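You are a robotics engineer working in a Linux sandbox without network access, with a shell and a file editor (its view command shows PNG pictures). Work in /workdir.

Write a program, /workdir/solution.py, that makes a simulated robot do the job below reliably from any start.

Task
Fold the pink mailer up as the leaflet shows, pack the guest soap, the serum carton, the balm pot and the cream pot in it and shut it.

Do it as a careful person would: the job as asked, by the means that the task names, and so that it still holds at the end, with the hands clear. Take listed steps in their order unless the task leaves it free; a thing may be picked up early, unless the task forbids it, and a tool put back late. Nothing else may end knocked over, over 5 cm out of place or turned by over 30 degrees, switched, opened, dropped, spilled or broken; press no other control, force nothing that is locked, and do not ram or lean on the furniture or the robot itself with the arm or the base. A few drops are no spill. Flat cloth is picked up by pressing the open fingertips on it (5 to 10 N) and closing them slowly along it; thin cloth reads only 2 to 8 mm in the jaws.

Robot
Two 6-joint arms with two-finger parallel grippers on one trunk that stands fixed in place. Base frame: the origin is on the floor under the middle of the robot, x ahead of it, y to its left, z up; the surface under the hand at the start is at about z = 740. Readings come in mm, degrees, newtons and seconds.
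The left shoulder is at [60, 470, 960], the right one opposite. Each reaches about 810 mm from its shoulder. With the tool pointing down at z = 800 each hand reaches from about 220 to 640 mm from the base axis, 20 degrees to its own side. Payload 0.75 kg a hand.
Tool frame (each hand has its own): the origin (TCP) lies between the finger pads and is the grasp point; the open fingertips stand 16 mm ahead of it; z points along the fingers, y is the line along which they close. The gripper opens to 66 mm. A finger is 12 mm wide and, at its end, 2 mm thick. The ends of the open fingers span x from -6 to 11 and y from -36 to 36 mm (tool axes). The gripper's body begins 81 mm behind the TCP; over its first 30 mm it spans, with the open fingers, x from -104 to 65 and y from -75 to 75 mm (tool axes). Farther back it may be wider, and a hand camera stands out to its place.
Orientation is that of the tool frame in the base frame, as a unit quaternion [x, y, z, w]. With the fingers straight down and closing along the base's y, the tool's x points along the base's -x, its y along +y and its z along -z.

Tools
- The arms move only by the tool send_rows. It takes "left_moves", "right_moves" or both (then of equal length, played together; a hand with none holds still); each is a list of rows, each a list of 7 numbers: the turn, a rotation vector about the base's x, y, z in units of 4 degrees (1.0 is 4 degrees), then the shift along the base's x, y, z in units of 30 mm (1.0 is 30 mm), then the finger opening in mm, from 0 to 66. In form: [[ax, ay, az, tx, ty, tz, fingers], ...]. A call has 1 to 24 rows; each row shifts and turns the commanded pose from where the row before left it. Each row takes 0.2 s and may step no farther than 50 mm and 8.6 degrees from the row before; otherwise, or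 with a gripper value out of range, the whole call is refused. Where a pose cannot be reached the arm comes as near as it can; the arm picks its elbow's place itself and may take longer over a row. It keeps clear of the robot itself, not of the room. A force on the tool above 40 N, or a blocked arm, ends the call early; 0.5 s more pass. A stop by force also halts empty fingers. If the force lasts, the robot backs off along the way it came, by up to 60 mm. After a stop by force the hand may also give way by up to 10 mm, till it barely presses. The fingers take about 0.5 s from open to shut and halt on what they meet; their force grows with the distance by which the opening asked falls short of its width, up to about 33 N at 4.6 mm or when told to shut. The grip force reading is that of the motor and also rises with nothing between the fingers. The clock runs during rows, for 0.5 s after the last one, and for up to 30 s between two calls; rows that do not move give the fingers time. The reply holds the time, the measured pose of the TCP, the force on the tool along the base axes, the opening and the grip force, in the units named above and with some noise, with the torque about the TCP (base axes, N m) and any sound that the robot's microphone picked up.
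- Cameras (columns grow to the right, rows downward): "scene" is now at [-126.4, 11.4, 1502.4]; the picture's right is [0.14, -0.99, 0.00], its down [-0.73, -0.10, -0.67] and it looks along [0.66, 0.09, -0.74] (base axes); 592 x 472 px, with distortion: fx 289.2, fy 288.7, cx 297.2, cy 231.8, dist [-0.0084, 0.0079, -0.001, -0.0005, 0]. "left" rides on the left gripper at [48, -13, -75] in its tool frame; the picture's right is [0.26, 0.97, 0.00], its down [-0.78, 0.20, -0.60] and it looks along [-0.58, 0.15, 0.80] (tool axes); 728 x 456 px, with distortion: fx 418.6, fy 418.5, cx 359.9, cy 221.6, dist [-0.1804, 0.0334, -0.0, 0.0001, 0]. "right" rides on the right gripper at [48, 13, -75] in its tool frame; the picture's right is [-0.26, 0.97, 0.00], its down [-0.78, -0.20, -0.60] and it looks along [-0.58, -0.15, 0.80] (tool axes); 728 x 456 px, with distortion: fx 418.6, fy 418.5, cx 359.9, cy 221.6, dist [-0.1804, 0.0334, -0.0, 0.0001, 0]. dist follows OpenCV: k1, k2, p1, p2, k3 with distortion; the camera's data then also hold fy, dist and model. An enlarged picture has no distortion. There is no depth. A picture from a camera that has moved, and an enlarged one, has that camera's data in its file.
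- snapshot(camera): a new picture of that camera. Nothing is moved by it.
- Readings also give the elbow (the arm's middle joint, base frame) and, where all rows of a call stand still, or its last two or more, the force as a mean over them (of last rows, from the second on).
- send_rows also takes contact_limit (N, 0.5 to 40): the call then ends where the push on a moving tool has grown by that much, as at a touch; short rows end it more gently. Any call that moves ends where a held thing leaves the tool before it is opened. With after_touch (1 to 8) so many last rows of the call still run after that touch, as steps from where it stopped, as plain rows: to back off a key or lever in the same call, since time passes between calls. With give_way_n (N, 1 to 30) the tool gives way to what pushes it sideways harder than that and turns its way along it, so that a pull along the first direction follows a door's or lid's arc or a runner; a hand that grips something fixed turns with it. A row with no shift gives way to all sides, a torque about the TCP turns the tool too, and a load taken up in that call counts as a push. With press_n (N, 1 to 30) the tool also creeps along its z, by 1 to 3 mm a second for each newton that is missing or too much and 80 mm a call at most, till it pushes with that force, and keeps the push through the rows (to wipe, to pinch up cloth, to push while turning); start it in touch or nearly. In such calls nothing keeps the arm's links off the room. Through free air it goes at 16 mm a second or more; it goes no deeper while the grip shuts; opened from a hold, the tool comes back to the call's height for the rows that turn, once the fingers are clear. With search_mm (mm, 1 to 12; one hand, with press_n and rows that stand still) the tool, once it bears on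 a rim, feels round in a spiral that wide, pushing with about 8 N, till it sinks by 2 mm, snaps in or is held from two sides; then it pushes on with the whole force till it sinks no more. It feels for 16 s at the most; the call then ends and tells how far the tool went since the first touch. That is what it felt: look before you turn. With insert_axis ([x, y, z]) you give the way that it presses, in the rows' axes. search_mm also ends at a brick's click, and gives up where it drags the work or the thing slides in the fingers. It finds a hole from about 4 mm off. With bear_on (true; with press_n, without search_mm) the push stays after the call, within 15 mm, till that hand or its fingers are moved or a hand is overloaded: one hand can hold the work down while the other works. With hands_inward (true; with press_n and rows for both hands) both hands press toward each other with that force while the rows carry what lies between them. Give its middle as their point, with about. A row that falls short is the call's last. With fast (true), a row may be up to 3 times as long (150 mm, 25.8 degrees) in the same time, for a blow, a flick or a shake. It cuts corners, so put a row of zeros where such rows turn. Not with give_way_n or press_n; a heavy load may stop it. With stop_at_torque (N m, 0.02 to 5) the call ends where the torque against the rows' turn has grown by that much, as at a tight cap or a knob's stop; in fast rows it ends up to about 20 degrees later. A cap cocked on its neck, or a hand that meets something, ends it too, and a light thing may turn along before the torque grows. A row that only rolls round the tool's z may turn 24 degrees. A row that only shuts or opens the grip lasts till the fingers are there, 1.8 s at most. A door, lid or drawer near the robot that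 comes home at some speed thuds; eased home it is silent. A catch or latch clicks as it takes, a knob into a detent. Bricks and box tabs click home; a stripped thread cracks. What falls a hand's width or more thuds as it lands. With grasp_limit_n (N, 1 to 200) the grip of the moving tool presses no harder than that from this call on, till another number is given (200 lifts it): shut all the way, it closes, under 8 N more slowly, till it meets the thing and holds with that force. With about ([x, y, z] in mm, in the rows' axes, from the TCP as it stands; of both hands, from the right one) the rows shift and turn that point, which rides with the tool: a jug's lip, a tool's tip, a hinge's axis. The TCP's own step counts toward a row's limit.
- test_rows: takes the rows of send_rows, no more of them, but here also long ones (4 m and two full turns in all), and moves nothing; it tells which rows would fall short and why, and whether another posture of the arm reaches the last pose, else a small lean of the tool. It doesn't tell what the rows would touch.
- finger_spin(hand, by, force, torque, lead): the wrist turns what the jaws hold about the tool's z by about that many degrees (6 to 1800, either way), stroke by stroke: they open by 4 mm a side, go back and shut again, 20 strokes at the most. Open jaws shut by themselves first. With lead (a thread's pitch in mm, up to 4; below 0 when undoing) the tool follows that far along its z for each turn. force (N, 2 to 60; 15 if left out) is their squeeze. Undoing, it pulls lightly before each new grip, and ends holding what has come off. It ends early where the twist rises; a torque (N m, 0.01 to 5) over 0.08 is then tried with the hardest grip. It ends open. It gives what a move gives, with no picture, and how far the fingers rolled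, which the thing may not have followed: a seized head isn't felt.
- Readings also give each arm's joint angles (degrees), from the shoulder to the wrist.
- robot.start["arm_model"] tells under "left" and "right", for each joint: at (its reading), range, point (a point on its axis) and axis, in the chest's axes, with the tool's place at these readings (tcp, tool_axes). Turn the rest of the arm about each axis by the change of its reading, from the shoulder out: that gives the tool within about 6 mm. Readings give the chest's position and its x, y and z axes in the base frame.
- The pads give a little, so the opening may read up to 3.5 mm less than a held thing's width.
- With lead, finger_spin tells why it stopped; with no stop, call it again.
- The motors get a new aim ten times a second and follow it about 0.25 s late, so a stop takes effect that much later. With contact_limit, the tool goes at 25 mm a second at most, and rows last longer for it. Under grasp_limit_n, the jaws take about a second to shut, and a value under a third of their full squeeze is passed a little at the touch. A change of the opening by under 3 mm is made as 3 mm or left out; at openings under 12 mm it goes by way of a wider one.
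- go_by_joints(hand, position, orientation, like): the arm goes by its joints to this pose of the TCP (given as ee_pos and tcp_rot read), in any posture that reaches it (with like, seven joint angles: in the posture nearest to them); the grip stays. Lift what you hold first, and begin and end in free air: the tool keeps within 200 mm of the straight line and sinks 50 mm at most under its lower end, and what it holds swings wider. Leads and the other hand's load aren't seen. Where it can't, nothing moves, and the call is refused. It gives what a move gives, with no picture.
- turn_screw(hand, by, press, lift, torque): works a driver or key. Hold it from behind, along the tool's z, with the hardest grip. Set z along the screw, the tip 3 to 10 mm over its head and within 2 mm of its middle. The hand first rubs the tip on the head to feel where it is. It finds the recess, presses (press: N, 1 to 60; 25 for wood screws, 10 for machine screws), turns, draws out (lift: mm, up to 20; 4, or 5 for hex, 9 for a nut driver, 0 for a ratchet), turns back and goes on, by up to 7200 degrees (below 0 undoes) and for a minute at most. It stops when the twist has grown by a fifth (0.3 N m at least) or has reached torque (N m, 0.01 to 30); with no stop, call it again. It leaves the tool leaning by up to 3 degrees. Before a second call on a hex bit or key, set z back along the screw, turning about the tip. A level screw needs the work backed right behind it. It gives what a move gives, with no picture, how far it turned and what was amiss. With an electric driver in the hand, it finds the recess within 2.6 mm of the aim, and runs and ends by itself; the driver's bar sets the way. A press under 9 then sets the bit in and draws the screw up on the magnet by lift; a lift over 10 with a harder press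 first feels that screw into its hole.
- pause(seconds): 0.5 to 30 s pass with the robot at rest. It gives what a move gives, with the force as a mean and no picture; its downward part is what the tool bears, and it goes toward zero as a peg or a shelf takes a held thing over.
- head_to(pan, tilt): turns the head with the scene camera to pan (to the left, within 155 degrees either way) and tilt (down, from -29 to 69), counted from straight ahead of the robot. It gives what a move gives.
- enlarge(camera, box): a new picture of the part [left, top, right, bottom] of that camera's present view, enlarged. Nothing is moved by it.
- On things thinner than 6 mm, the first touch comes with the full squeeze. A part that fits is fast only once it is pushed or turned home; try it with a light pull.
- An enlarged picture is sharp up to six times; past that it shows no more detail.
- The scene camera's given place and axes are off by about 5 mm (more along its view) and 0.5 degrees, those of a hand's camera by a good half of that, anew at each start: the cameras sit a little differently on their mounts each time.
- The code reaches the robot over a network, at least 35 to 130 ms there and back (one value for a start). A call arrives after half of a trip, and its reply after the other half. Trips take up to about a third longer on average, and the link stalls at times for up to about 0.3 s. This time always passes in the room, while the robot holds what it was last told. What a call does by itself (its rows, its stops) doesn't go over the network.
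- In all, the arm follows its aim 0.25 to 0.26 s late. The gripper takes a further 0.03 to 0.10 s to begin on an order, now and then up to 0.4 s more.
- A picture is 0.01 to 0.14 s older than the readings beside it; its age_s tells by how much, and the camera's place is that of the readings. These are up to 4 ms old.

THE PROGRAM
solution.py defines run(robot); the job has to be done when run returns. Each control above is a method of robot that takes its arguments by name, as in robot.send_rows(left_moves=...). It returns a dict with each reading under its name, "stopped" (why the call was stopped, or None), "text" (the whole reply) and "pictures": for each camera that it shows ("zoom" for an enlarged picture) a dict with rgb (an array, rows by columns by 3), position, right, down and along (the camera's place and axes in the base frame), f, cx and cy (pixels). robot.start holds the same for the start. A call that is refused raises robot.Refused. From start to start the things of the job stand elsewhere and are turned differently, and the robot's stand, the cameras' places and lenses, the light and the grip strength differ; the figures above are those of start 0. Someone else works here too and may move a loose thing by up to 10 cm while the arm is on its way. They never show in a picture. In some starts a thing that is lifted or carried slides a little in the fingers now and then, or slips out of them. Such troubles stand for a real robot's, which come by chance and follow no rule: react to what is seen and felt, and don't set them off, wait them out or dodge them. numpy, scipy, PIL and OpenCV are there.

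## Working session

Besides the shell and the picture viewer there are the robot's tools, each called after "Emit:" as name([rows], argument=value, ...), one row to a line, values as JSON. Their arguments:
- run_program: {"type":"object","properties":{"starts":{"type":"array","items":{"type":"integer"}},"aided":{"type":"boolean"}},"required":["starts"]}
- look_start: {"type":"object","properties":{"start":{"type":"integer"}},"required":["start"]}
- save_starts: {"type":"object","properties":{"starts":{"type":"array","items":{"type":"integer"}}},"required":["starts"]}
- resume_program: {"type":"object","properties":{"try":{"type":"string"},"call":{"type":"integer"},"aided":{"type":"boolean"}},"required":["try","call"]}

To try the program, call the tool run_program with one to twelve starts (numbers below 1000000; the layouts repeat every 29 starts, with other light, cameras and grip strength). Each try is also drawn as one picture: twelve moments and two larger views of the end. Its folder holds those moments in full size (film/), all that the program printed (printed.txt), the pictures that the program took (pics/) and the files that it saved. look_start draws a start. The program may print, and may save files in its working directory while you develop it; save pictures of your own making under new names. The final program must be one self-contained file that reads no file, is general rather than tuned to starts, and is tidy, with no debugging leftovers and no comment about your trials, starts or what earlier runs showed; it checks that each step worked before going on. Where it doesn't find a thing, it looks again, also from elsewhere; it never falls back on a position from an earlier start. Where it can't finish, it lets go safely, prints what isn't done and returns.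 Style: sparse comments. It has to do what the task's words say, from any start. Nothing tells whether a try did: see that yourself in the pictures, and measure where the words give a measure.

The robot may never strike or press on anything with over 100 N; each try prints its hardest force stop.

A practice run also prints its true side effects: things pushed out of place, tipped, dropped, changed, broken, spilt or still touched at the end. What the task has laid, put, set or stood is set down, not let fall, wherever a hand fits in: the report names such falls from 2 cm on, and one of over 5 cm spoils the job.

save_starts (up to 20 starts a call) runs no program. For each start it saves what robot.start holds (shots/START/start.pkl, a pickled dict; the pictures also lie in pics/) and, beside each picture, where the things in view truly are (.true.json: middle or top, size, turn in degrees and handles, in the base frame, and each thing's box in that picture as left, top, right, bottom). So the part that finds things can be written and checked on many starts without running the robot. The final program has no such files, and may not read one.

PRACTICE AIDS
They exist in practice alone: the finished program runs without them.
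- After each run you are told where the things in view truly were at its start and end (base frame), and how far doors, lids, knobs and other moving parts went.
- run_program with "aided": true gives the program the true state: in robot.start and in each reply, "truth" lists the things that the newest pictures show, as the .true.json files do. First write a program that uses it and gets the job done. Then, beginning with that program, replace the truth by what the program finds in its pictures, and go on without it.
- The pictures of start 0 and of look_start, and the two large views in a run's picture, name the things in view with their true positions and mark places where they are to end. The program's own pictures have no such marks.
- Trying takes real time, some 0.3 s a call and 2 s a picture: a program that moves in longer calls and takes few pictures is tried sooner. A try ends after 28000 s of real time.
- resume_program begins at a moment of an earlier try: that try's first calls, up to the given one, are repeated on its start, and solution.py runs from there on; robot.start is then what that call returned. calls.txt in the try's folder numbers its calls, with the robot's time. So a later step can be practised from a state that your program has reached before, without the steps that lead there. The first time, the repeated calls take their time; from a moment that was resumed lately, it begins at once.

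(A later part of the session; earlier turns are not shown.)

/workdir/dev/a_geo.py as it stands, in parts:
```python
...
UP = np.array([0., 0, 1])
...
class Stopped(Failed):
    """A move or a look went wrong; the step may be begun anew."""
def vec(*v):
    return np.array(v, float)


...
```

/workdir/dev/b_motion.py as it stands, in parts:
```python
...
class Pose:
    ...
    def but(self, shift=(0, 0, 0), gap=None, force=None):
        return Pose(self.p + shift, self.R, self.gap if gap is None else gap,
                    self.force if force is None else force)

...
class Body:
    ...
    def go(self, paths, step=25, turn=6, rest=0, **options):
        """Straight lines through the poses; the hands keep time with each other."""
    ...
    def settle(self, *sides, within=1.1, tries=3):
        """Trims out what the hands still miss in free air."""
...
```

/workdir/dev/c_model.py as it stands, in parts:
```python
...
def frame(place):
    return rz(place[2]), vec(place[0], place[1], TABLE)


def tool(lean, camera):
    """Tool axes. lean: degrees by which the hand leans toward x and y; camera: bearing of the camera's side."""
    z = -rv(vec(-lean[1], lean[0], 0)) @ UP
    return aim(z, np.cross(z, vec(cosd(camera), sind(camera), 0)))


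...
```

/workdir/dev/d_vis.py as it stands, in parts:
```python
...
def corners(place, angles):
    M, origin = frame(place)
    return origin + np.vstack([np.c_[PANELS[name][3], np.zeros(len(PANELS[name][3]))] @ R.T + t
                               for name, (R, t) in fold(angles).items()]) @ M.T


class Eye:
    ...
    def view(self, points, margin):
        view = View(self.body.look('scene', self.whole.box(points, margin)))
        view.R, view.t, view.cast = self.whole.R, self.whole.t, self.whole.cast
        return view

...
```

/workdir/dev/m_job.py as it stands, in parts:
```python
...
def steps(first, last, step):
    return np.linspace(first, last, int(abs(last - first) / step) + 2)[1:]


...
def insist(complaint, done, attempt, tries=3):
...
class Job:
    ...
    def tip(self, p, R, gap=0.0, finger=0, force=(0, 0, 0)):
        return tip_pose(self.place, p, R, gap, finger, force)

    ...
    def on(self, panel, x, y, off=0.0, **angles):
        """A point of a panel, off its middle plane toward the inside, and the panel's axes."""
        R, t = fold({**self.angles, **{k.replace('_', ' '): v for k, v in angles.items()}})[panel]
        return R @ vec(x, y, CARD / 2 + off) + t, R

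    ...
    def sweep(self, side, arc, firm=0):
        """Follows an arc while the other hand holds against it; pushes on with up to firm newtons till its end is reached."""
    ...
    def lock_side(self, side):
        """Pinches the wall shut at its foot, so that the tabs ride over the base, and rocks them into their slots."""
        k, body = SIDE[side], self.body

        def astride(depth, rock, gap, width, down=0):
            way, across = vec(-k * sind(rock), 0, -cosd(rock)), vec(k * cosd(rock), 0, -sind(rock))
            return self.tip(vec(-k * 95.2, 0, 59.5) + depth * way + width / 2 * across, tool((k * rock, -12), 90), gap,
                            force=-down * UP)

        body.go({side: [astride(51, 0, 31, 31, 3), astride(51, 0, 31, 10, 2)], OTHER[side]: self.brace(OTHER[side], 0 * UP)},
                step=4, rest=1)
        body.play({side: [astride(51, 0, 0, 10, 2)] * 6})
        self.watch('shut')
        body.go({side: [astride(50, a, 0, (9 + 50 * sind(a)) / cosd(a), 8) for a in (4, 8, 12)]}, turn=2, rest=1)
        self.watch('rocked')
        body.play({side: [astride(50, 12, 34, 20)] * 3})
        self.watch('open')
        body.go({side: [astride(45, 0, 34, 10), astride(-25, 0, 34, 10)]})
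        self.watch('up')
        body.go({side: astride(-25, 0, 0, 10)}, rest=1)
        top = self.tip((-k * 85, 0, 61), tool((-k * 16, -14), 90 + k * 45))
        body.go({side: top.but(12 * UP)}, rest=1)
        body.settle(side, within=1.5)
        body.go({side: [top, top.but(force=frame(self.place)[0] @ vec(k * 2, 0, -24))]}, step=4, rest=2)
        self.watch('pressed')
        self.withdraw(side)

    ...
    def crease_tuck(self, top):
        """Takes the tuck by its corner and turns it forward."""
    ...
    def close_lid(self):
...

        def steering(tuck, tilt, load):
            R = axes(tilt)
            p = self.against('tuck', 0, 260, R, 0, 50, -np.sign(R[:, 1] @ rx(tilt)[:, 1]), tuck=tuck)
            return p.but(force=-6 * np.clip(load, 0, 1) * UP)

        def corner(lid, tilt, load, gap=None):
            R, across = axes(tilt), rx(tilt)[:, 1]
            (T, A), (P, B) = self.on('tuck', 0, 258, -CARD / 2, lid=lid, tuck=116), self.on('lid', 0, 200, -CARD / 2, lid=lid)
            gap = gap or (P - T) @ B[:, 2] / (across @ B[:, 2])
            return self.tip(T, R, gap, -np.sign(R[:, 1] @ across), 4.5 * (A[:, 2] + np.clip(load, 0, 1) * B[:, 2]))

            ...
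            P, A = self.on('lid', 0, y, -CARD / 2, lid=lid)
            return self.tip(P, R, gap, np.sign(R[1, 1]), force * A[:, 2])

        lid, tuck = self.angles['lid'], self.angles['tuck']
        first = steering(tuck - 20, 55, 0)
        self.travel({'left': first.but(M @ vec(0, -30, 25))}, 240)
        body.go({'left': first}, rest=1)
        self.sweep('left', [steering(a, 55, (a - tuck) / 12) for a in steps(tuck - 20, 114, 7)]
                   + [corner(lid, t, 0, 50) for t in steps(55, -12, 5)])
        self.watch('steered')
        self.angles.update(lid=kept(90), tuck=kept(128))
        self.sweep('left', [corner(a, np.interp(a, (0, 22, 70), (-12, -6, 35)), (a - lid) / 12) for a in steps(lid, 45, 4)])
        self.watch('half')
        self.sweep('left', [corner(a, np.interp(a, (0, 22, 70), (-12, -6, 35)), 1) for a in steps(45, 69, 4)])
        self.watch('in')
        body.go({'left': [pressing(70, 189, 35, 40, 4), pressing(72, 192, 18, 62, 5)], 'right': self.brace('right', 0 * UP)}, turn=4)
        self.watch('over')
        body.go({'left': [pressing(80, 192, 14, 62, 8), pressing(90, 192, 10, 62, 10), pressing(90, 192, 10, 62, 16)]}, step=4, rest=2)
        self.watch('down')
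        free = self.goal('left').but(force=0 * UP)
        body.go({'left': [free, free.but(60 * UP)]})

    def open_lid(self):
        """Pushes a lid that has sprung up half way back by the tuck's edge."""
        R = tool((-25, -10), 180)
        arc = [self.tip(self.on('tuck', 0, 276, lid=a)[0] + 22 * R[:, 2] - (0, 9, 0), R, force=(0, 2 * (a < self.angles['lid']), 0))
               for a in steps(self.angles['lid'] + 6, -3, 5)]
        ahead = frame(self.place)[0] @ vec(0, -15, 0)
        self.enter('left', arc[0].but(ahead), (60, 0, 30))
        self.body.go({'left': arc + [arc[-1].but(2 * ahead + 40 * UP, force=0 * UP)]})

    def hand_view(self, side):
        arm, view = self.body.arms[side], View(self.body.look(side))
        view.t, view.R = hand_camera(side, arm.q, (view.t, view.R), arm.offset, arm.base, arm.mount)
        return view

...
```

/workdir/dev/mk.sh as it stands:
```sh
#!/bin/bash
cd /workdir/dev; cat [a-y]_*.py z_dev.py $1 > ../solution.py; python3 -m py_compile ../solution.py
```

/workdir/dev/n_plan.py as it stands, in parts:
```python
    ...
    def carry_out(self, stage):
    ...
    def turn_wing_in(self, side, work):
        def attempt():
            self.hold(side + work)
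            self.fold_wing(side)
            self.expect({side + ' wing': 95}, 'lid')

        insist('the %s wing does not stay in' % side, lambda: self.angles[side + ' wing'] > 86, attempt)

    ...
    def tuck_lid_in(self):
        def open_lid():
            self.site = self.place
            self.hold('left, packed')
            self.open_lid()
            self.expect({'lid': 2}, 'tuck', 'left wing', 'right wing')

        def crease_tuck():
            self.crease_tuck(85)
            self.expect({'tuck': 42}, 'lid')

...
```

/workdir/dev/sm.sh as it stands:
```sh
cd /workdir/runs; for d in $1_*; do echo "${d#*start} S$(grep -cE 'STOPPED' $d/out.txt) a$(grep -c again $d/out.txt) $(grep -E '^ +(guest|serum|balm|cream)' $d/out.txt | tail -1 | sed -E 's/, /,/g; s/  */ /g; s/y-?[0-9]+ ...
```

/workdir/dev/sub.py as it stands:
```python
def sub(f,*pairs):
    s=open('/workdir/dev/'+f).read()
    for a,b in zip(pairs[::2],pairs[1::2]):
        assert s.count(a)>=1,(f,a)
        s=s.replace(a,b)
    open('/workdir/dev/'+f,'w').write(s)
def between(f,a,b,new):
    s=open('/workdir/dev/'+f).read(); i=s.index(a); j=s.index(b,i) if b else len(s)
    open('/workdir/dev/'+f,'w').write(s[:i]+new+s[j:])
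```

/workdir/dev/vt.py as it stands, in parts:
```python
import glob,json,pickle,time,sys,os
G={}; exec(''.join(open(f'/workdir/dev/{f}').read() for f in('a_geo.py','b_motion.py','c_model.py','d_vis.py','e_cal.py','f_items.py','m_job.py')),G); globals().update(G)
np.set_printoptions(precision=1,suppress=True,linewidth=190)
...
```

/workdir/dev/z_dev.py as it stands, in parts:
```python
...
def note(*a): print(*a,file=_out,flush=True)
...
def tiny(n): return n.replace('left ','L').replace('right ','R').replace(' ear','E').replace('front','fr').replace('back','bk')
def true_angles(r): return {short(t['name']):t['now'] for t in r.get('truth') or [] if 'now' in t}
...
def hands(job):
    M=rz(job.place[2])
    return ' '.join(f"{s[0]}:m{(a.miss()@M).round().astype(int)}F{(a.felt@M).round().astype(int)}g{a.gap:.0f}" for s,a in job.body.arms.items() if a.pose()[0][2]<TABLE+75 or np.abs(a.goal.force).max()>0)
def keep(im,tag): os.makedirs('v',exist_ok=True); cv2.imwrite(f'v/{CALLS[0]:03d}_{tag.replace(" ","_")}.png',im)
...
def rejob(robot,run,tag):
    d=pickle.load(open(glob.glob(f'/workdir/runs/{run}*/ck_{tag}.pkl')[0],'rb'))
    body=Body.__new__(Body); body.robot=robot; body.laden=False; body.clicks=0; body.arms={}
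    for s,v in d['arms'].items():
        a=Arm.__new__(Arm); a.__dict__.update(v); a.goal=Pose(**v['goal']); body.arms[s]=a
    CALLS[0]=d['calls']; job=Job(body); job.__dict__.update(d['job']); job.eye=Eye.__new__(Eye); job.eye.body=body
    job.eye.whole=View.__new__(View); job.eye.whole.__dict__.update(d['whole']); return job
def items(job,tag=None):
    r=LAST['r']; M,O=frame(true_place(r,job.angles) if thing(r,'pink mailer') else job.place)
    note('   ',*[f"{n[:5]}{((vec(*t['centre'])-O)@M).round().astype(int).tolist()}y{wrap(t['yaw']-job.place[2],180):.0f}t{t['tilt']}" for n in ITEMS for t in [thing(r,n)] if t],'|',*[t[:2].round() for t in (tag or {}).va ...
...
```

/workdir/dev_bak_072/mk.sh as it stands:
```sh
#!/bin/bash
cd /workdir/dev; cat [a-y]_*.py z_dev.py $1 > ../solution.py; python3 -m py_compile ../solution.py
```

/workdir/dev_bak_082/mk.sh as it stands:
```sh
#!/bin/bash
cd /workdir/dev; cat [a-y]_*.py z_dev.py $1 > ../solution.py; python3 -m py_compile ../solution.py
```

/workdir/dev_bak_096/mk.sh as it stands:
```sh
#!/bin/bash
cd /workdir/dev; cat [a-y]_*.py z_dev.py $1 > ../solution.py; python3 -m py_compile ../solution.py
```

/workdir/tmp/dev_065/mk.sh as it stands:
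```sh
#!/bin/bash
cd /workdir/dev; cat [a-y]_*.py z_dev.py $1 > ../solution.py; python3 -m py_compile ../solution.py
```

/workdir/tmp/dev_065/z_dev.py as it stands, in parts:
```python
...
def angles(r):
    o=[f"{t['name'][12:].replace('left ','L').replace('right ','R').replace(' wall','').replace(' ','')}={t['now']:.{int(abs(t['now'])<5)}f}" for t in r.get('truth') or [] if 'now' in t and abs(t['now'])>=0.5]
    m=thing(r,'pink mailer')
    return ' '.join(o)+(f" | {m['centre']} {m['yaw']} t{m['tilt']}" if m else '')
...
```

```bash
cd /workdir/dev; bash sm.sh 096; grep -n -B6 -A14 STOPPED ../runs/096_start2001/out.txt | cut -c1-220; cat ../runs/097_start2004/out.txt | cut -c1-220
```

```text
2000 S0 a0  [47,-3,13]t0 [-54,-2,14]t0 [-10,25,12]t0 [-5,-23,14]t0 | 1 cl1 fl4 p-4.1  None [-1 1 0][ 5 6 19] [-1 0 1][-5 5 20]  
2001 S1 a0  [46,-11,13]t0 [-55,-3,14]t0 [-10,24,12]t0 [-8,-25,14]t0 | 1 cl1 fl4 p-4.4  None [ 0 0 -1][ 3 5 20] [1 0 0][-1 3 23]  
2002 S0 a1  [53,-10,13]t0 [-55,-7,14]t0 [-8,24,12]t0 [-7,-24,14]t0 | 1 cl1 fl4 p-5.5  None [ 0 -1 -2][ 4 6 20] [ 0 -1 0][-3 3 20]  
2003 S0 a0  [49,-5,13]t0 [-55,-4,14]t0 [-11,23,12]t0 [-6,-22,14]t0 | 1 cl1 fl5 p-3.9  None [-1 0 0][ 5 4 21] [0 1 1][-4 4 19]  
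2004 S0 a0  [47,-8,13]t0 [-56,-7,14]t0 [-12,24,12]t0 [-5,-23,14]t0 | 1 cl1 fl5 p-4.8  None [ 0 0 -1][ 5 5 18] [ 2 -1 0][-4 3 18]  
2005 S0 a0  [47,-4,13]t0 [-54,-8,14]t0 [-10,23,12]t0 [-7,-23,14]t0 | 1 cl1 fl5 p-4.1  None [0 0 0][ 4 5 20] [0 0 1][-3 3 19]  
2006 S0 a0  [49,-8,13]t0 [-55,-7,14]t0 [-9,24,12]t0 [-7,-21,14]t0 | 1 cl1 fl4 p-4.5  None [ 0 0 -1][ 3 4 21] [1 1 1][-4 4 20]  
2007 S0 a0  [47,-11,13]t0 [-54,-10,14]t0 [-10,21,12]t0 [-7,-23,14]t0 | 1 cl1 fl4 p-4.7  None [-1 -1 -1][ 2 3 22] [1 0 0][-5 4 19]  
2008 S0 a0  [47,-11,13]t0 [-54,-6,14]t0 [-10,22,12]t0 [-7,-27,14]t0 | 1 cl1 fl5 p-4.0  None [0 0 0][ 5 6 20] [0 1 1][-6 5 19]  
2009 S0 a0  [48,-7,13]t0 [-54,-10,14]t0 [-9,21,12]t0 [-6,-26,14]t0 | 1 cl1 fl4 p-4.2  None [ 0 0 -1][ 5 4 19] [ 0 -1 -1][-4 5 18]  
2010 S0 a0  [48,-7,13]t0 [-53,-4,14]t0 [-9,24,12]t0 [-8,-23,14]t0 | 1 cl1 fl4 p-3.7  None [ 0 -1 0][ 0 3 25] [-1 -1 0][-3 3 20]  
2011 S0 a0  [47,-4,13]t0 [-52,-6,14]t0 [-7,24,12]t0 [-6,-23,14]t0 | 1 cl1 fl4 p-3.9  None [ 0 -1 0][ 3 4 19] [ 1 -1 0][-5 3 19]  
92-   gap 21.2 [ 0.1 -1.  -1.2]
93-393 put [355 -17 -97] e[ 2.6  1.5 -0.2] 209-4 
94-   put down l:m[0 0 1]F[ 0 -1  6]g21
95-404 hover balm pot [-6.1 -1.5 12. ] e[ 1.7  0.9 -0. ]
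96-   gap 38.9 [-2.1  0.  -1. ]
97-414 >> stopped in row 4 (left hand): the held thing left the tool; the commanded pose is now the measured one
98:STOPPED stopped in row 4 (left hand): the held thing left the tool; the commanded pose is now the measured one
99-425 carry_out [355 -17 -97] e[ 2.2  1.7 -0. ] 204-2 fr=90 bk=89 lid=-2 tuck=4~3 LfrE=90 LbkE=90 Louter=90 Ltop=90 Linner=90 Lwing=95/95 RfrE=90 RbkE=90/90 Router=90/90 Rtop=90/83 Rinner=90/97 Rwing=95/95 
100-427 unpacked [355 -17 -97] e[ 2.1  1.8 -0.1] 205-2 lid=-2 Lwing=95/95 Rtop=90/83 Rwing=95/95 
101-    guest[47, -12, 13]y87t0 serum[-55, -3, 14]y-86t0 balm [-171, -28, 9]y57t0 cream[-347, -67, 19]y-8t0 |
102-428 survey balm [351, 156, 0, 740]e[4.3 1.6 0. ]r27 cream[335, 335, 24, 748]e[ 4.8  1.4 -0. ]r24
103-433 hover balm pot [-2.3 -0.5 36. ] e[2.  1.1 0. ]
104-   gap 39.1 [ 0.4 -0.6 -1.6]
105-442 put [355 -17 -97] e[ 2.4  1.6 -0.3] 206-2 
106-   put down l:m[ 0 -2  0]F[-4 -3  5]g39
107-455 hover cream pot [-2.7 -0.4  0. ] e[ 2.1  1.  -0. ]
108-   gap 36.5 [-0.8 -1.8 -0.7]
109-467 put [356 -18 -97] e[ 2.4  1.7 -0.2] 204-2 
110-   put down l:m[-1 -2  0]F[-1 -1  2]g36
111-478 unpacked [356 -18 -97] e[ 2.6  1.7 -0.4] 203-2 lid=-2 Lwing=95 Rtop=90/83 Rwing=95/95 
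112-    guest[46, -11, 13]y86t0 serum[-55, -3, 14]y-86t0 balm [-10, 24, 12]y66t0 cream[-8, -25, 14]y21t0 |
311 confirm [ 401    9 -105] e[-4.4 -1.9 -0.2] 242-3 Rtop=0/7 Rinner=15/8 l:m[-1  3 -1]F[ 0  2 12]g3
313 shift [ 399    5 -104] e[-4.3 -1.9 -0.2] 243-2 Rtop=0/7 Rinner=15/8 l:m[-4  0 -1]F[-1 -1  8]g3
   318 roll_side rolled Rinner=50 Rtop=98 Router=89 Ltop=87 l:m[-5  1 -1]F[-2  0  8]g3 r:m[-2 -1  0]F[0 1 5]g28
   321 lock_side shut Router=90 Rinner=110 Rtop=70 Ltop=87 l:m[-4  1 -1]F[1 0 9]g3 r:m[-1  0  2]F[-1  0  1]g8
322 >> heard: click, click
   323 lock_side rocked Router=90 Rinner=100 Rtop=80 Ltop=87 l:m[-4  1 -1]F[ 0 -1  8]g3 r:m[-4 -1  1]F[ 1 -1  5]g13
   325 lock_side open Rinner=99 Router=90 Rtop=80 Ltop=87 l:m[-4  1 -1]F[ 0 -2 10]g3 r:m[-4  1  5]F[ 0  0 -1]g34
   327 lock_side up Rtop=80 Ltop=87 Rinner=99 Router=90 l:m[-4  1 -1]F[-1  0 11]g3
   331 lock_side pressed Rtop=83 Rinner=96 Router=90 Ltop=87 l:m[-4  1 -1]F[1 1 8]g3 r:m[ 1 -1  0]F[-7  4 17]g0
334 expect [ 400    4 -103] e[-5.  -1.9 -0.2] 202-3 fr=90/90 bk=89/89 Router=90 Rtop=44/84~10 Rinner=59~10 l:m[-4  1 -1]F[ 0 -1  8]g3
== right call 334 t 645.0
```

```bash
cd /workdir/runs; ls 096_start2004 096_start2004/film; cat 096_start2004/printed.txt; grep '==' 096_start2004/out.txt; ls 096_start2004/*.txt; tail -5 096_start2004/calls.txt
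```

```text
096_start2004:
calls.txt
ck_back.pkl
ck_cal.pkl
ck_ears.pkl
ck_front.pkl
ck_left.pkl
ck_left_raised.pkl
ck_packed.pkl
ck_right.pkl
ck_right_raised.pkl
ck_shut.pkl
ck_tuck.pkl
ck_wings.pkl
film
film.png
out.txt
pics
printed.txt
solution.py
v

096_start2004/film:
00_0s.png
01_40s.png
02_77s.png
03_115s.png
04_165s.png
05_235s.png
06_323s.png
07_458s.png
08_630s.png
09_736s.png
10_863s.png
11_985s.png
== cal call 52 t 99.7
== front call 115 t 223.8
== back call 138 t 273.2
== ears call 218 t 446.4
== left_raised call 244 t 491.5
== left call 272 t 543.9
== right_raised call 299 t 590.3
== right call 329 t 644.1
== wings call 371 t 724.0
== packed call 463 t 890.1
== tuck call 481 t 930.1
== shut call 505 t 985.1
096_start2004/calls.txt
096_start2004/out.txt
096_start2004/printed.txt
501 975.6 s send_rows
502 977.8 s send_rows
503 979.8 s send_rows
504 985.1 s send_rows
505 985.3 s enlarge
```

```bash
cd /workdir/dev; cat > e44.py <<'E'
def run(robot):
    job=rejob(robot,'097_start2004','right'); job.fit=1; WATCH.extend(['run']); self=job; body=job.body; side='right'; k=-1
    job.angles['right top']=40
    for x,y,f,lean in ((86,0,28,16),(88,0,28,4),(86,25,28,8),(86,-25,28,8)):
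        top = self.tip((-k * x, y, 61), tool((-k * lean, -14), 90 + k * 45))
        body.go({side: top.but(40 * UP)})
        body.go({side: top.but(12 * UP)}, rest=1)
        body.settle(side, within=1.5)
        body.go({side: [top, top.but(force=frame(self.place)[0] @ vec(k * 0, 0, -f))]}, step=4, rest=2)
        self.watch('pressed%d_%d'%(x,y))
        body.go({side: [top,top.but(30 * UP)]})
        self.watch('off')
E
./mk.sh e44.py; tail -3 ../runs/097_start2004/calls.txt
```

```text
332 643.4 s send_rows
333 645.0 s send_rows
334 645.2 s enlarge
```

Emit:
resume_program(try="097_start2004", call=334, aided=true)

```text
start 2004: the program ran to its end; ended at 683 s after 29 calls; force stops 0; side effects: gift box front is still touched; picture: runs/098_start2004/film.png
truly, at the start (base frame, mm): pink mailer middle [360.0, -47.0, 741.0], turned -75.0 degrees; guest soap middle [314.0, 436.0, 758.0], turned -95.0 degrees; pink mailer inside top [364.0, -46.0, 743.0], turned -75.0 degrees; serum carton middle [396.0, 335.0, 759.0], turned -104.0 degrees; balm pot middle [301.0, 344.0, 757.0], turned -89.0 degrees; cream pot middle [409.0, 424.0, 759.0], turned -111.0 degrees; pink mailer left front ear middle [249.0, 42.0, 741.0], turned to -0.0 degrees (shut 90.0, open 0.0); pink mailer front wall middle [278.0, -69.0, 741.0], turned to 0.0 degrees (shut 90.0, open 0.0); pink mailer left outer wall middle [328.0, 71.0, 741.0], turned to -0.0 degrees (shut 90.0, open 0.0); pink mailer left wall top middle [319.0, 102.0, 741.0], turned to 0.0 degrees (shut 90.0, open 0.0); pink mailer left inner wall middle [311.0, 133.0, 741.0], turned to 0.0 degrees (shut 90.0, open 0.0); pink mailer left back ear middle [411.0, 86.0, 741.0], turned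 to 0.0 degrees (shut 90.0, open 0.0); sample board middle [354.0, 384.0, 744.0], turned -99.0 degrees; pink mailer back wall middle [443.0, -24.0, 741.0], turned to -0.0 degrees (shut 90.0, open 0.0); pink mailer right front ear middle [309.0, -180.0, 741.0], turned to -0.0 degrees (shut 90.0, open 0.0); pink mailer right outer wall middle [393.0, -165.0, 741.0], turned to -0.0 degrees (shut 90.0, open 0.0)
truly, at the end (base frame, mm): pink mailer middle [404.0, 6.0, 742.0], turned -104.0 degrees; guest soap middle [314.0, 436.0, 758.0], turned -95.0 degrees; pink mailer inside top [408.0, 5.0, 743.0], turned -104.0 degrees; serum carton middle [396.0, 335.0, 759.0], turned -104.0 degrees; balm pot middle [301.0, 344.0, 757.0], turned -89.0 degrees; cream pot middle [409.0, 424.0, 759.0], turned -111.0 degrees; pink mailer right wall top middle [383.0, -81.0, 799.0], turned to 95.0 degrees (shut 90.0, open 0.0); pink mailer front wall middle [349.0, 19.0, 770.0], turned to 89.6 degrees (shut 90.0, open 0.0); pink mailer left wall top middle [426.0, 94.0, 800.0], turned to 86.8 degrees (shut 90.0, open 0.0); pink mailer left inner wall middle [425.0, 90.0, 771.0], turned to 92.4 degrees (shut 90.0, open 0.0); pink mailer left outer wall middle [426.0, 97.0, 771.0], turned to 89.5 degrees (shut 90.0, open 0.0); pink mailer right front ear middle [352.0, -74.0, 769.0], turned to 89.5 degrees (shut 90.0, open 0.0); pink mailer right outer wall middle [383.0, -85.0, 771.0], turned to 89.6 degrees (shut 90.0, open 0.0); pink mailer right inner wall middle [384.0, -78.0, 770.0], turned to 85.4 degrees (shut 90.0, open 0.0); pink mailer right lid wing middle [437.0, -108.0, 855.0], turned to 1.2 degrees (shut 90.0, open 0.0); pink mailer right back ear middle [414.0, -89.0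, 769.0], turned to 89.5 degrees (shut 90.0, open 0.0)
truly, parts that move: pink mailer left front ear turns from 90 (shut) to 0 (open) degrees: -0 at the start, -0 to -0 on the way, -0 at the end; pink mailer front wall turns from 90 (shut) to 0 (open) degrees: 0 at the start, 0 to 90 on the way, 89.6 at the end; pink mailer left outer wall turns from 90 (shut) to 0 (open) degrees: -0 at the start, -0 to 89.5 on the way, 89.5 at the end; pink mailer left wall top turns from 90 (shut) to 0 (open) degrees: 0 at the start, 0 to 86.8 on the way, 86.8 at the end; pink mailer left inner wall turns from 90 (shut) to 0 (open) degrees: 0 at the start, 0 to 92.4 on the way, 92.4 at the end; pink mailer left back ear turns from 90 (shut) to 0 (open) degrees: 0 at the start, 0 to 89.5 on the way, 89.5 at the end; pink mailer back wall turns from 90 (shut) to 0 (open) degrees: -0 at the start, -0 to 89.3 on the way, 89.3 at the end; pink mailer right front ear turns from 90 (shut) to 0 (open) degrees: -0 at the start, -0 to 90 on the way, 89.5 at the end
```

```bash
cd /workdir/dev; cat ../runs/098_start2004/out.txt | cut -c1-200; ls ../runs/098_start2004/v
```

```text
   338 run pressed86_0 Rtop=87 Ltop=87 l:m[-4  1 -1]F[3 1 7]g3 r:m[0 0 0]F[-10   5  20]g0
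   340 run off Rtop=88 Ltop=87 l:m[-4  1 -1]F[ 1  0 11]g3
   347 run pressed88_0 Rtop=95 Rinner=85 Ltop=87 l:m[-4  1 -2]F[1 1 6]g3 r:m[ 0 -2 -1]F[-5  3 27]g0
   349 run off Rtop=95 Ltop=87 Rinner=85 l:m[-4  1 -1]F[ 0 -1 10]g3
   354 run pressed86_25 Rtop=95 Rinner=85 Ltop=87 l:m[-4  1 -2]F[2 0 4]g3 r:m[ 0 -2  0]F[ 0  0 32]g0
   356 run off Rtop=95 Ltop=87 Rinner=85 l:m[-4  1 -1]F[ 0 -1  9]g3
   361 run pressed86_-25 Rtop=95 Rinner=85 Ltop=87 l:m[-4  1 -2]F[3 2 5]g3 r:m[ 2  0 -1]F[-4  2 28]g0
   363 run off Rtop=95 Ltop=87 Rinner=85 l:m[-4  1 -1]F[ 0  0 10]g3
338_run_pressed86_0.png
340_run_off.png
347_run_pressed88_0.png
349_run_off.png
354_run_pressed86_25.png
356_run_off.png
361_run_pressed86_-25.png
363_run_off.png
```

```bash
cd /workdir/dev; python3 - <<'E'
from sub import *
sub('m_job.py',"top = self.tip((-k * 85, 0, 61), tool((-k * 16, -14), 90 + k * 45))","top = self.tip((-k * 87, 0, 61), tool((-k * 9, -14), 90 + k * 45))",
"top.but(force=frame(self.place)[0] @ vec(k * 2, 0, -24))","top.but(force=-27 * UP)")
E
cat > e45.py <<'E'
def run(robot):
    job=rejob(robot,'096_start2004','packed'); job.fit=1; WATCH.extend(['close_lid','open_lid'])
    w=Job.watch; n=[0]
    def watch(self,tag):
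        if tag=='in' and not n[0]:
            n[0]=1; raise Stopped('test')
        v=self.eye.view(corners(self.place,self.angles),40); T=true_angles(LAST['r'])
        note('  ',CALLS[0],tag,*[f"{tiny(n)}={a:.0f}" for n,a in T.items() if abs(a-self.angles[n])>3],hands(self)); keep(v.rgb[:,:,::-1],tag)
    Job.watch=watch
    job.carry_out(job.shut)
E
./mk.sh e45.py
```

```text
(no output)
```

Emit:
resume_program(try="096_start2004", call=463, aided=true)

```text
start 2004: the program crashed; ended at 1025 s after 72 calls; force stops 0; side effects: none; picture: runs/099_start2004/film.png
truly, at the start (base frame, mm): pink mailer middle [360.0, -47.0, 741.0], turned -75.0 degrees; guest soap middle [314.0, 436.0, 758.0], turned -95.0 degrees; pink mailer inside top [364.0, -46.0, 743.0], turned -75.0 degrees; serum carton middle [396.0, 335.0, 759.0], turned -104.0 degrees; balm pot middle [301.0, 344.0, 757.0], turned -89.0 degrees; cream pot middle [409.0, 424.0, 759.0], turned -111.0 degrees; pink mailer left front ear middle [249.0, 42.0, 741.0], turned to -0.0 degrees (shut 90.0, open 0.0); pink mailer front wall middle [278.0, -69.0, 741.0], turned to 0.0 degrees (shut 90.0, open 0.0); pink mailer left outer wall middle [328.0, 71.0, 741.0], turned to -0.0 degrees (shut 90.0, open 0.0); pink mailer left wall top middle [319.0, 102.0, 741.0], turned to 0.0 degrees (shut 90.0, open 0.0); pink mailer left inner wall middle [311.0, 133.0, 741.0], turned to 0.0 degrees (shut 90.0, open 0.0); pink mailer left back ear middle [411.0, 86.0, 741.0], turned to 0.0 degrees (shut 90.0, open 0.0); sample board middle [354.0, 384.0, 744.0], turned -99.0 degrees; pink mailer back wall middle [443.0, -24.0, 741.0], turned to -0.0 degrees (shut 90.0, open 0.0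); pink mailer right front ear middle [309.0, -180.0, 741.0], turned to -0.0 degrees (shut 90.0, open 0.0); pink mailer right outer wall middle [393.0, -165.0, 741.0], turned to -0.0 degrees (shut 90.0, open 0.0)
truly, at the end (base frame, mm): pink mailer middle [454.0, -27.0, 741.0], turned -116.0 degrees; guest soap middle [427.0, -68.0, 753.0], turned -29.0 degrees; pink mailer inside top [457.0, -29.0, 743.0], turned -116.0 degrees; serum carton middle [475.0, 25.0, 754.0], turned 158.0 degrees; balm pot middle [487.0, -31.0, 752.0], turned 57.0 degrees; cream pot middle [436.0, -14.0, 754.0], turned -173.0 degrees; pink mailer right front ear middle [386.0, -94.0, 769.0], turned to 89.5 degrees (shut 90.0, open 0.0); pink mailer tuck flap middle [443.0, -22.0, 902.0], turned to 63.2 degrees (shut 90.0, open 0.0); pink mailer right wall top middle [414.0, -108.0, 800.0], turned to 80.8 degrees (shut 90.0, open 0.0); pink mailer right outer wall middle [413.0, -111.0, 771.0], turned to 89.6 degrees (shut 90.0, open 0.0); pink mailer right inner wall middle [416.0, -105.0, 772.0], turned to 98.4 degrees (shut 90.0, open 0.0); pink mailer right lid wing middle [433.0, -106.0, 842.0], turned to 94.5 degrees (shut 90.0, open 0.0); pink mailer right back ear middle [443.0, -122.0, 770.0], turned to 89.5 degrees (shut 90.0, open 0.0); pink mailer front wall middle [403.0, -2.0, 770.0], turned to 89.7 degrees (shut 90.0, open 0.0); pink mailer lid middle [486.0, -43.0, 850.0], turned to 24.4 degrees (shut 90.0, open 0.0); pink mailer left lid wing middle [503.0, 38.0, 842.0], turned to 94.3 degrees (shut 90.0, open 0.0)
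truly, parts that move: pink mailer left front ear turns from 90 (shut) to 0 (open) degrees: -0 at the start, -0 to -0 on the way, -0 at the end; pink mailer front wall turns from 90 (shut) to 0 (open) degrees: 0 at the start, 0 to 89.9 on the way, 89.7 at the end; pink mailer left outer wall turns from 90 (shut) to 0 (open) degrees: -0 at the start, -0 to 89.5 on the way, 89.5 at the end; pink mailer left wall top turns from 90 (shut) to 0 (open) degrees: 0 at the start, 0 to 86.8 on the way, 86.8 at the end; pink mailer left inner wall turns from 90 (shut) to 0 (open) degrees: 0 at the start, 0 to 92.5 on the way, 92.5 at the end; pink mailer left back ear turns from 90 (shut) to 0 (open) degrees: 0 at the start, 0 to 89.5 on the way, 89.5 at the end; pink mailer back wall turns from 90 (shut) to 0 (open) degrees: -0 at the start, -0 to 91.3 on the way, 89.1 at the end; pink mailer right front ear turns from 90 (shut) to 0 (open) degrees: -0 at the start, -0 to 90 on the way, 89.5 at the end
Traceback (most recent call last):
  File "solution.py", line 1975, in run
    job.carry_out(job.shut)
    ~~~~~~~~~~~~~^^^^^^^^^^
  File "solution.py", line 1621, in carry_out
    return stage()
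  File "solution.py", line 1866, in shut
    self.tuck_lid_in()
    ~~~~~~~~~~~~~~~~^^
  File "solution.py", line 1851, in tuck_lid_in
    insist('the lid does not open again', lambda: self.angles['lid'] < 12, open_lid)
    ~~~~~~^^^^^^^^^^^^^^^^^^^^^^^^^^^^^^^^^^^^^^^^^^^^^^^^^^^^^^^^^^^^^^^^^^^^^^^^^^
  File "solution.py", line 931, in insist
    raise Failed(complaint)
<run_path>.Failed: the lid does not open again
```

```bash
cd /workdir/dev; cat ../runs/099_start2004/out.txt | cut -c1-230; ls ../runs/099_start2004/v/*.png; cat mont.py
```

```text
shut? True 45 0 [357.2 -17.7 -98.1] None
466 tuck_lid_in [357 -18 -98] e[-5.3 -1.5 -0.1] 200-0 lid=-1 tuck=3~3 Lwing=95 Rtop=90/81 Rwing=95/95 
474 confirm [356 -18 -98] e[-6.  -1.6  0.1] 198-1 Rtop=90/81 Rinner=90/98 r:m[0 1 1]F[-1  3 -1]g0
   478 held Rinner=98 Rtop=81 r:m[0 1 1]F[-2  4 -2]g0
   480 turned tuck=79 Rinner=98 Rtop=81 l:m[-2  0  0]F[ 1 -1  2]g2 r:m[-2 -2  1]F[0 2 0]g0
484 expect [ 362  -16 -100] e[-5.6 -2.   0.3] 187-2 lid=2/1 tuck=39/37 Rtop=90/81 Rinner=90/98 r:m[-1  2  1]F[-1  1  0]g0
== tuck call 484 t 931.3
   490 steered tuck=123 lid=-2 Rinner=98 Rtop=81 l:m[-2  1 -1]F[-3 -5  2]g50 r:m[0 0 1]F[-1  2 -1]g0
   492 half tuck=128 lid=40 Rinner=98 Rtop=81 l:m[-2  4 -1]F[1 2 3]g37 r:m[-1 -1  0]F[-1  1  0]g0
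STOPPED test
508 carry_out [337  -8 -98] e[-4.8 -1.8 -0. ] 203-15 fr=90 bk=89 lid=33 tuck=68~6 LfrE=90 LbkE=90 Louter=90 Ltop=90/87 Linner=90 Lwing=89/94 RfrE=90 RbkE=90 Router=90 Rtop=90/81 Rinner=90 Rwing=95/95 
shut? False 37 0 [337.4  -8.7 -98.4] None
511 tuck_lid_in [337  -8 -98] e[-4.8 -1.7 -0.6] 184-2 lid=32 tuck=71~6 Lwing=90/94 Rtop=90/81 Rwing=94/95 
519 confirm [338 -10 -99] e[-4. -3. -1.] 185-1 Rtop=90/81 Rinner=90/98 r:m[ 0  1 -1]F[-1  2 22]g0
525 expect [ 377  -11 -104] e[-4.5 -1.2 -0.6] 175-13 lid=24/24 tuck=67/65 Lwing=90~10 Rtop=90/81 Rinner=90/98 Rwing=94/94 r:m[ 14  -4 -23]F[ 0 -1  1]g0
530 expect [ 414  -18 -109] e[-4.8 -1.7  0.2] 223-4 lid=24/24 tuck=66/64 Lwing=87/94~3 Rtop=90/81 Rinner=90/98 Rwing=95/94 r:m[ 15  -2 -23]F[0 0 0]g0
535 expect [ 449  -29 -116] e[-4.7 -1.7  0.2] 237-0 lid=24/24 tuck=65/63 Lwing=95/94 Rtop=90/81 Rinner=90/98 Rwing=95/94 r:m[ 15  -1 -23]F[0 0 2]g0
../runs/099_start2004/v/465_shut.png
../runs/099_start2004/v/466_tuck_lid_in.png
../runs/099_start2004/v/474_confirm.png
../runs/099_start2004/v/478_held.png
../runs/099_start2004/v/480_turned.png
../runs/099_start2004/v/484_expect.png
../runs/099_start2004/v/490_steered.png
../runs/099_start2004/v/492_half.png
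../runs/099_start2004/v/508_carry_out.png
../runs/099_start2004/v/510_shut.png
../runs/099_start2004/v/511_tuck_lid_in.png
../runs/099_start2004/v/519_confirm.png
../runs/099_start2004/v/525_expect.png
../runs/099_start2004/v/530_expect.png
../runs/099_start2004/v/535_expect.png
import cv2, numpy as np, sys, glob, os
def mont(files,out,cols=3,w=592):
    ims=[]
    for f in files:
        im=cv2.imread(f); h=int(w*0.8)
        s=min(w/im.shape[1],h/im.shape[0]); im=cv2.resize(im,None,fx=s,fy=s,interpolation=cv2.INTER_AREA if s<1 else cv2.INTER_CUBIC)
        c=np.zeros((h,w,3),np.uint8); c[:im.shape[0],:im.shape[1]]=im[:h,:w]
        cv2.putText(c,os.path.basename(f)[:-4],(4,18),0,0.6,(0,0,255),2); ims.append(c)
    while len(ims)%cols: ims.append(np.zeros_like(ims[0]))
    cv2.imwrite(out,np.vstack([np.hstack(ims[i:i+cols]) for i in range(0,len(ims),cols)]))
if __name__=='__main__':
    d=sorted(glob.glob('/workdir/runs/%s*'%sys.argv[1]))[-1]
    cols=int(sys.argv[2]); w=int(sys.argv[3]); fs=[]
    for p in sys.argv[4:]: fs+=sorted(glob.glob(f'{d}/pics/{p}.png')+glob.glob(f'{d}/{p}.png'))
    print(len(fs)); mont(fs,'/workdir/tmp/m.png',cols,w)
```

View /workdir/runs/099_start2004/film.png

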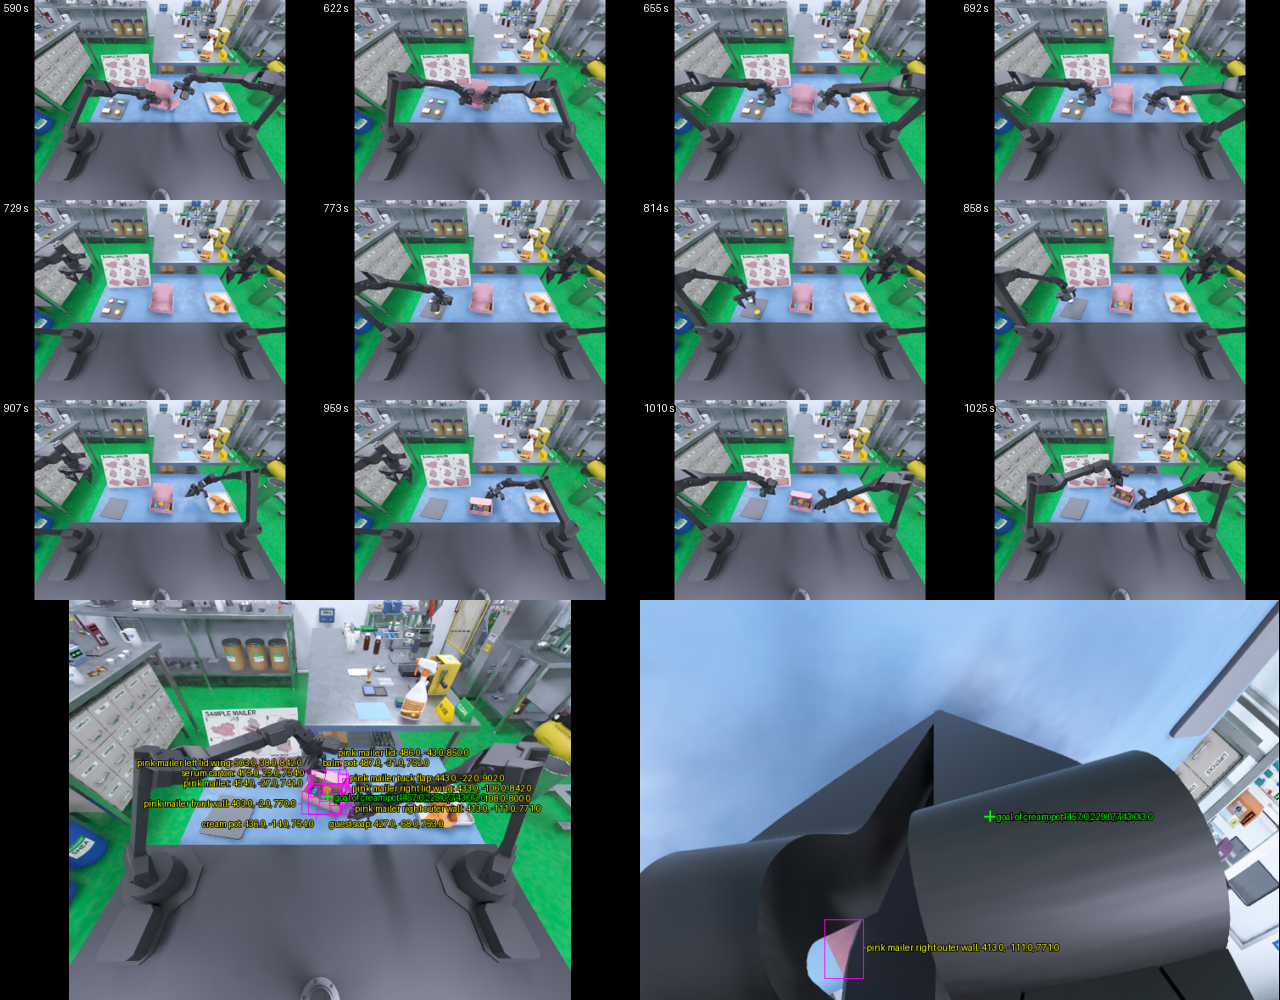

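```bash
cd /workdir/dev; python3 - <<'E'
from sub import *
between('m_job.py','    def open_lid(self):','    def hand_view(self','')
sub('m_job.py',"""            return p.but(force=-6 * np.clip(load, 0, 1) * UP)
""","""            return p.but(force=-6 * np.clip(load, 0, 1) * M @ self.on('lid', 0, 0)[1][:, 1])
""",
"""        def steering(tuck, tilt, load):""","""        def tilted(lid):
            return np.interp(lid, (0, 22, 70), (-12, -6, 35))

        def steering(tuck, tilt, load):""",
"steps(55, -12, 5)","steps(55, tilted(lid), 5)",
"""        self.sweep('left', [corner(a, np.interp(a, (0, 22, 70), (-12, -6, 35)), (a - lid) / 12) for a in steps(lid, 45, 4)])
        self.watch('half')
        self.sweep('left', [corner(a, np.interp(a, (0, 22, 70), (-12, -6, 35)), 1) for a in steps(45, 69, 4)])
""","""        self.sweep('left', [corner(a, tilted(a), (a - lid) / 12) for a in steps(lid, 69, 4)])
""")
between('n_plan.py',"        def open_lid():","        def crease_tuck():","")
sub('n_plan.py',"""        insist('the lid does not open again', lambda: self.angles['lid'] < 12, open_lid)
        for side in ('right', 'left'):
            self.turn_wing_in(side, ', packed')
""","""        if self.angles['lid'] < 12:
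            for side in ('right', 'left'):
                self.turn_wing_in(side, ', packed')
""")
E
./mk.sh e45.py
```

```text
(no output)
```

Emit:
resume_program(try="096_start2004", call=463, aided=true)

```text
start 2004: the program ran to its end; ended at 1049 s after 77 calls; force stops 0; side effects: none; picture: runs/100_start2004/film.png
truly, at the start (base frame, mm): pink mailer middle [360.0, -47.0, 741.0], turned -75.0 degrees; guest soap middle [314.0, 436.0, 758.0], turned -95.0 degrees; pink mailer inside top [364.0, -46.0, 743.0], turned -75.0 degrees; serum carton middle [396.0, 335.0, 759.0], turned -104.0 degrees; balm pot middle [301.0, 344.0, 757.0], turned -89.0 degrees; cream pot middle [409.0, 424.0, 759.0], turned -111.0 degrees; pink mailer left front ear middle [249.0, 42.0, 741.0], turned to -0.0 degrees (shut 90.0, open 0.0); pink mailer front wall middle [278.0, -69.0, 741.0], turned to 0.0 degrees (shut 90.0, open 0.0); pink mailer left outer wall middle [328.0, 71.0, 741.0], turned to -0.0 degrees (shut 90.0, open 0.0); pink mailer left wall top middle [319.0, 102.0, 741.0], turned to 0.0 degrees (shut 90.0, open 0.0); pink mailer left inner wall middle [311.0, 133.0, 741.0], turned to 0.0 degrees (shut 90.0, open 0.0); pink mailer left back ear middle [411.0, 86.0, 741.0], turned to 0.0 degrees (shut 90.0, open 0.0); sample board middle [354.0, 384.0, 744.0], turned -99.0 degrees; pink mailer back wall middle [443.0, -24.0, 741.0], turned to -0.0 degrees (shut 90.0, open 0.0); pink mailer right front ear middle [309.0, -180.0, 741.0], turned to -0.0 degrees (shut 90.0, open 0.0); pink mailer right outer wall middle [393.0, -165.0, 741.0], turned to -0.0 degrees (shut 90.0, open 0.0)
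truly, at the end (base frame, mm): pink mailer middle [336.0, -5.0, 741.0], turned -99.0 degrees; orange cloth middle [394.0, -524.0, 765.0], its own corners [[480.0, -498.0, 745.0], [462.0, -568.0, 745.0], [428.0, -565.0, 750.0], [333.0, -440.0, 745.0]], 26% lying open; sample board middle [354.0, 384.0, 744.0], turned -99.0 degrees; cloth tray middle [410.0, -525.0, 752.0], turned -90.0 degrees; pink mailer right wall top middle [322.0, -94.0, 800.0], turned to 80.7 degrees (shut 90.0, open 0.0)
truly, parts that move: pink mailer left front ear turns from 90 (shut) to 0 (open) degrees: -0 at the start, -0 to 89.5 on the way, 89.5 at the end; pink mailer front wall turns from 90 (shut) to 0 (open) degrees: 0 at the start, 0 to 89.7 on the way, 89.3 at the end; pink mailer left outer wall turns from 90 (shut) to 0 (open) degrees: -0 at the start, -0 to 89.5 on the way, 89.5 at the end; pink mailer left wall top turns from 90 (shut) to 0 (open) degrees: 0 at the start, 0 to 86.8 on the way, 86.8 at the end; pink mailer left inner wall turns from 90 (shut) to 0 (open) degrees: 0 at the start, 0 to 92.5 on the way, 92.5 at the end; pink mailer left back ear turns from 90 (shut) to 0 (open) degrees: 0 at the start, 0 to 0 on the way, 0 at the end; pink mailer back wall turns from 90 (shut) to 0 (open) degrees: -0 at the start, -0 to 91.3 on the way, 90.9 at the end; pink mailer right front ear turns from 90 (shut) to 0 (open) degrees: -0 at the start, -0 to 89.5 on the way, 89.5 at the end
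```

```bash
cd /workdir/dev; cat ../runs/100_start2004/out.txt | cut -c1-200
```

```text
shut? True 44 0 [357.2 -17.8 -98.1] None
466 tuck_lid_in [357 -18 -98] e[-5.2 -1.5  0. ] 199-0 lid=-1 tuck=4~3 Lwing=95 Rtop=90/81 Rwing=95/95 
473 confirm [356 -18 -98] e[-5.5 -1.6 -0.1] 198-1 Rtop=90/81 Rinner=90/98 r:m[0 1 0]F[-2  3 -2]g0
   477 held Rinner=98 Rtop=81 r:m[0 1 0]F[-2  3 -2]g0
   479 turned tuck=80 Rinner=98 Rtop=81 Ltop=87 l:m[-2  0  0]F[ 1 -2  3]g2 r:m[ 0 -3 -1]F[1 1 0]g0
483 expect [ 361  -15 -100] e[-5.2 -2.1 -0.1] 187-1 lid=1/0 tuck=41/39 Rtop=90/81 Rinner=90/98 r:m[1 1 0]F[ 0 -1 -1]g0
== tuck call 483 t 930.2
   489 steered tuck=121 Rinner=98 Rtop=81 l:m[-3  4  4]F[-2 -4  5]g50 r:m[ 1  1 -1]F[ 0  4 -1]g0
STOPPED test
505 carry_out [339  -9 -96] e[-4.5 -1.6 -0.5] 188-9 fr=90 bk=89 lid=34 tuck=67 LfrE=90 LbkE=90 Louter=90 Ltop=90 Linner=90 Lwing=88/94 RfrE=90 RbkE=90 Router=90 Rtop=90/81 Rinner=90 Rwing=95/95 
shut? False 32 0 [339.9  -8.4 -96.2] None
508 tuck_lid_in [339  -8 -96] e[-4.5 -1.3 -0.5] 166-1 lid=34 tuck=70 Lwing=88/94 Rtop=90/81 Rwing=94/95 
515 confirm [339  -9 -96] e[-5.4 -1.6 -0.2] 157-0 Lwing=88/94 Rtop=90/81 Rinner=90/98 r:m[0 1 0]F[-2  3 -2]g0
== tuck call 515 t 994.2
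   519 steered tuck=126 lid=29 Lwing=94 Rinner=98 Rtop=81 Ltop=87 l:m[-6  9  3]F[-2 -3  2]g50 r:m[-1 -4 -1]F[1 1 1]g0
   521 in tuck=124 lid=65 Lwing=94 Rinner=98 Rtop=81 Ltop=87 l:m[-3  4  1]F[ 0 -1  2]g38 r:m[-4 -4  2]F[-1  2 -1]g0
   523 over tuck=102 lid=72 Lwing=94 Ltop=87 Rinner=98 Rtop=81 l:m[-1 -1 -4]F[1 1 2]g63 r:m[-2  3  2]F[-2  3 -1]g0
   525 down tuck=88 lid=91 Lwing=94 Ltop=87 l:m[-2 -3 -2]F[-3 -2 17]g62 r:m[-2  3  2]F[-1  1 -1]g0
shut? True 62 0 [331.1  -7.  -99. ] None
proud -4.684255364646901 l:m[-4 -2  0]F[ 1  0 16]g0
shut? True 63 0 [330.9  -6.9 -99. ] None
== shut call 540 t 1048.6
```

```bash
cd /workdir/dev; cat > e46.py <<'E'
def run(robot):
    job=rejob(robot,'096_start2004','packed'); job.fit=1
    n=[0]; on=Job.on
    def bad(self,panel,x,y,off=0.,**a):
        if n[0]==1 and 'tuck' in a: a['tuck']=min(a['tuck'],72)
        return on(self,panel,x,y,off,**a)
    Job.on=bad
    def watch(self,tag):
        if tag=='turned': n[0]=1
        if tag=='down': n[0]=2
        v=self.eye.view(corners(self.place,self.angles),40); T=true_angles(LAST['r'])
        note('  ',CALLS[0],tag,*[f"{tiny(n)}={a:.0f}" for n,a in T.items() if abs(a-self.angles[n])>3],hands(self)); keep(v.rgb[:,:,::-1],tag)
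    Job.watch=watch
    job.carry_out(job.shut)
E
./mk.sh e46.py
```

```text
(no output)
```

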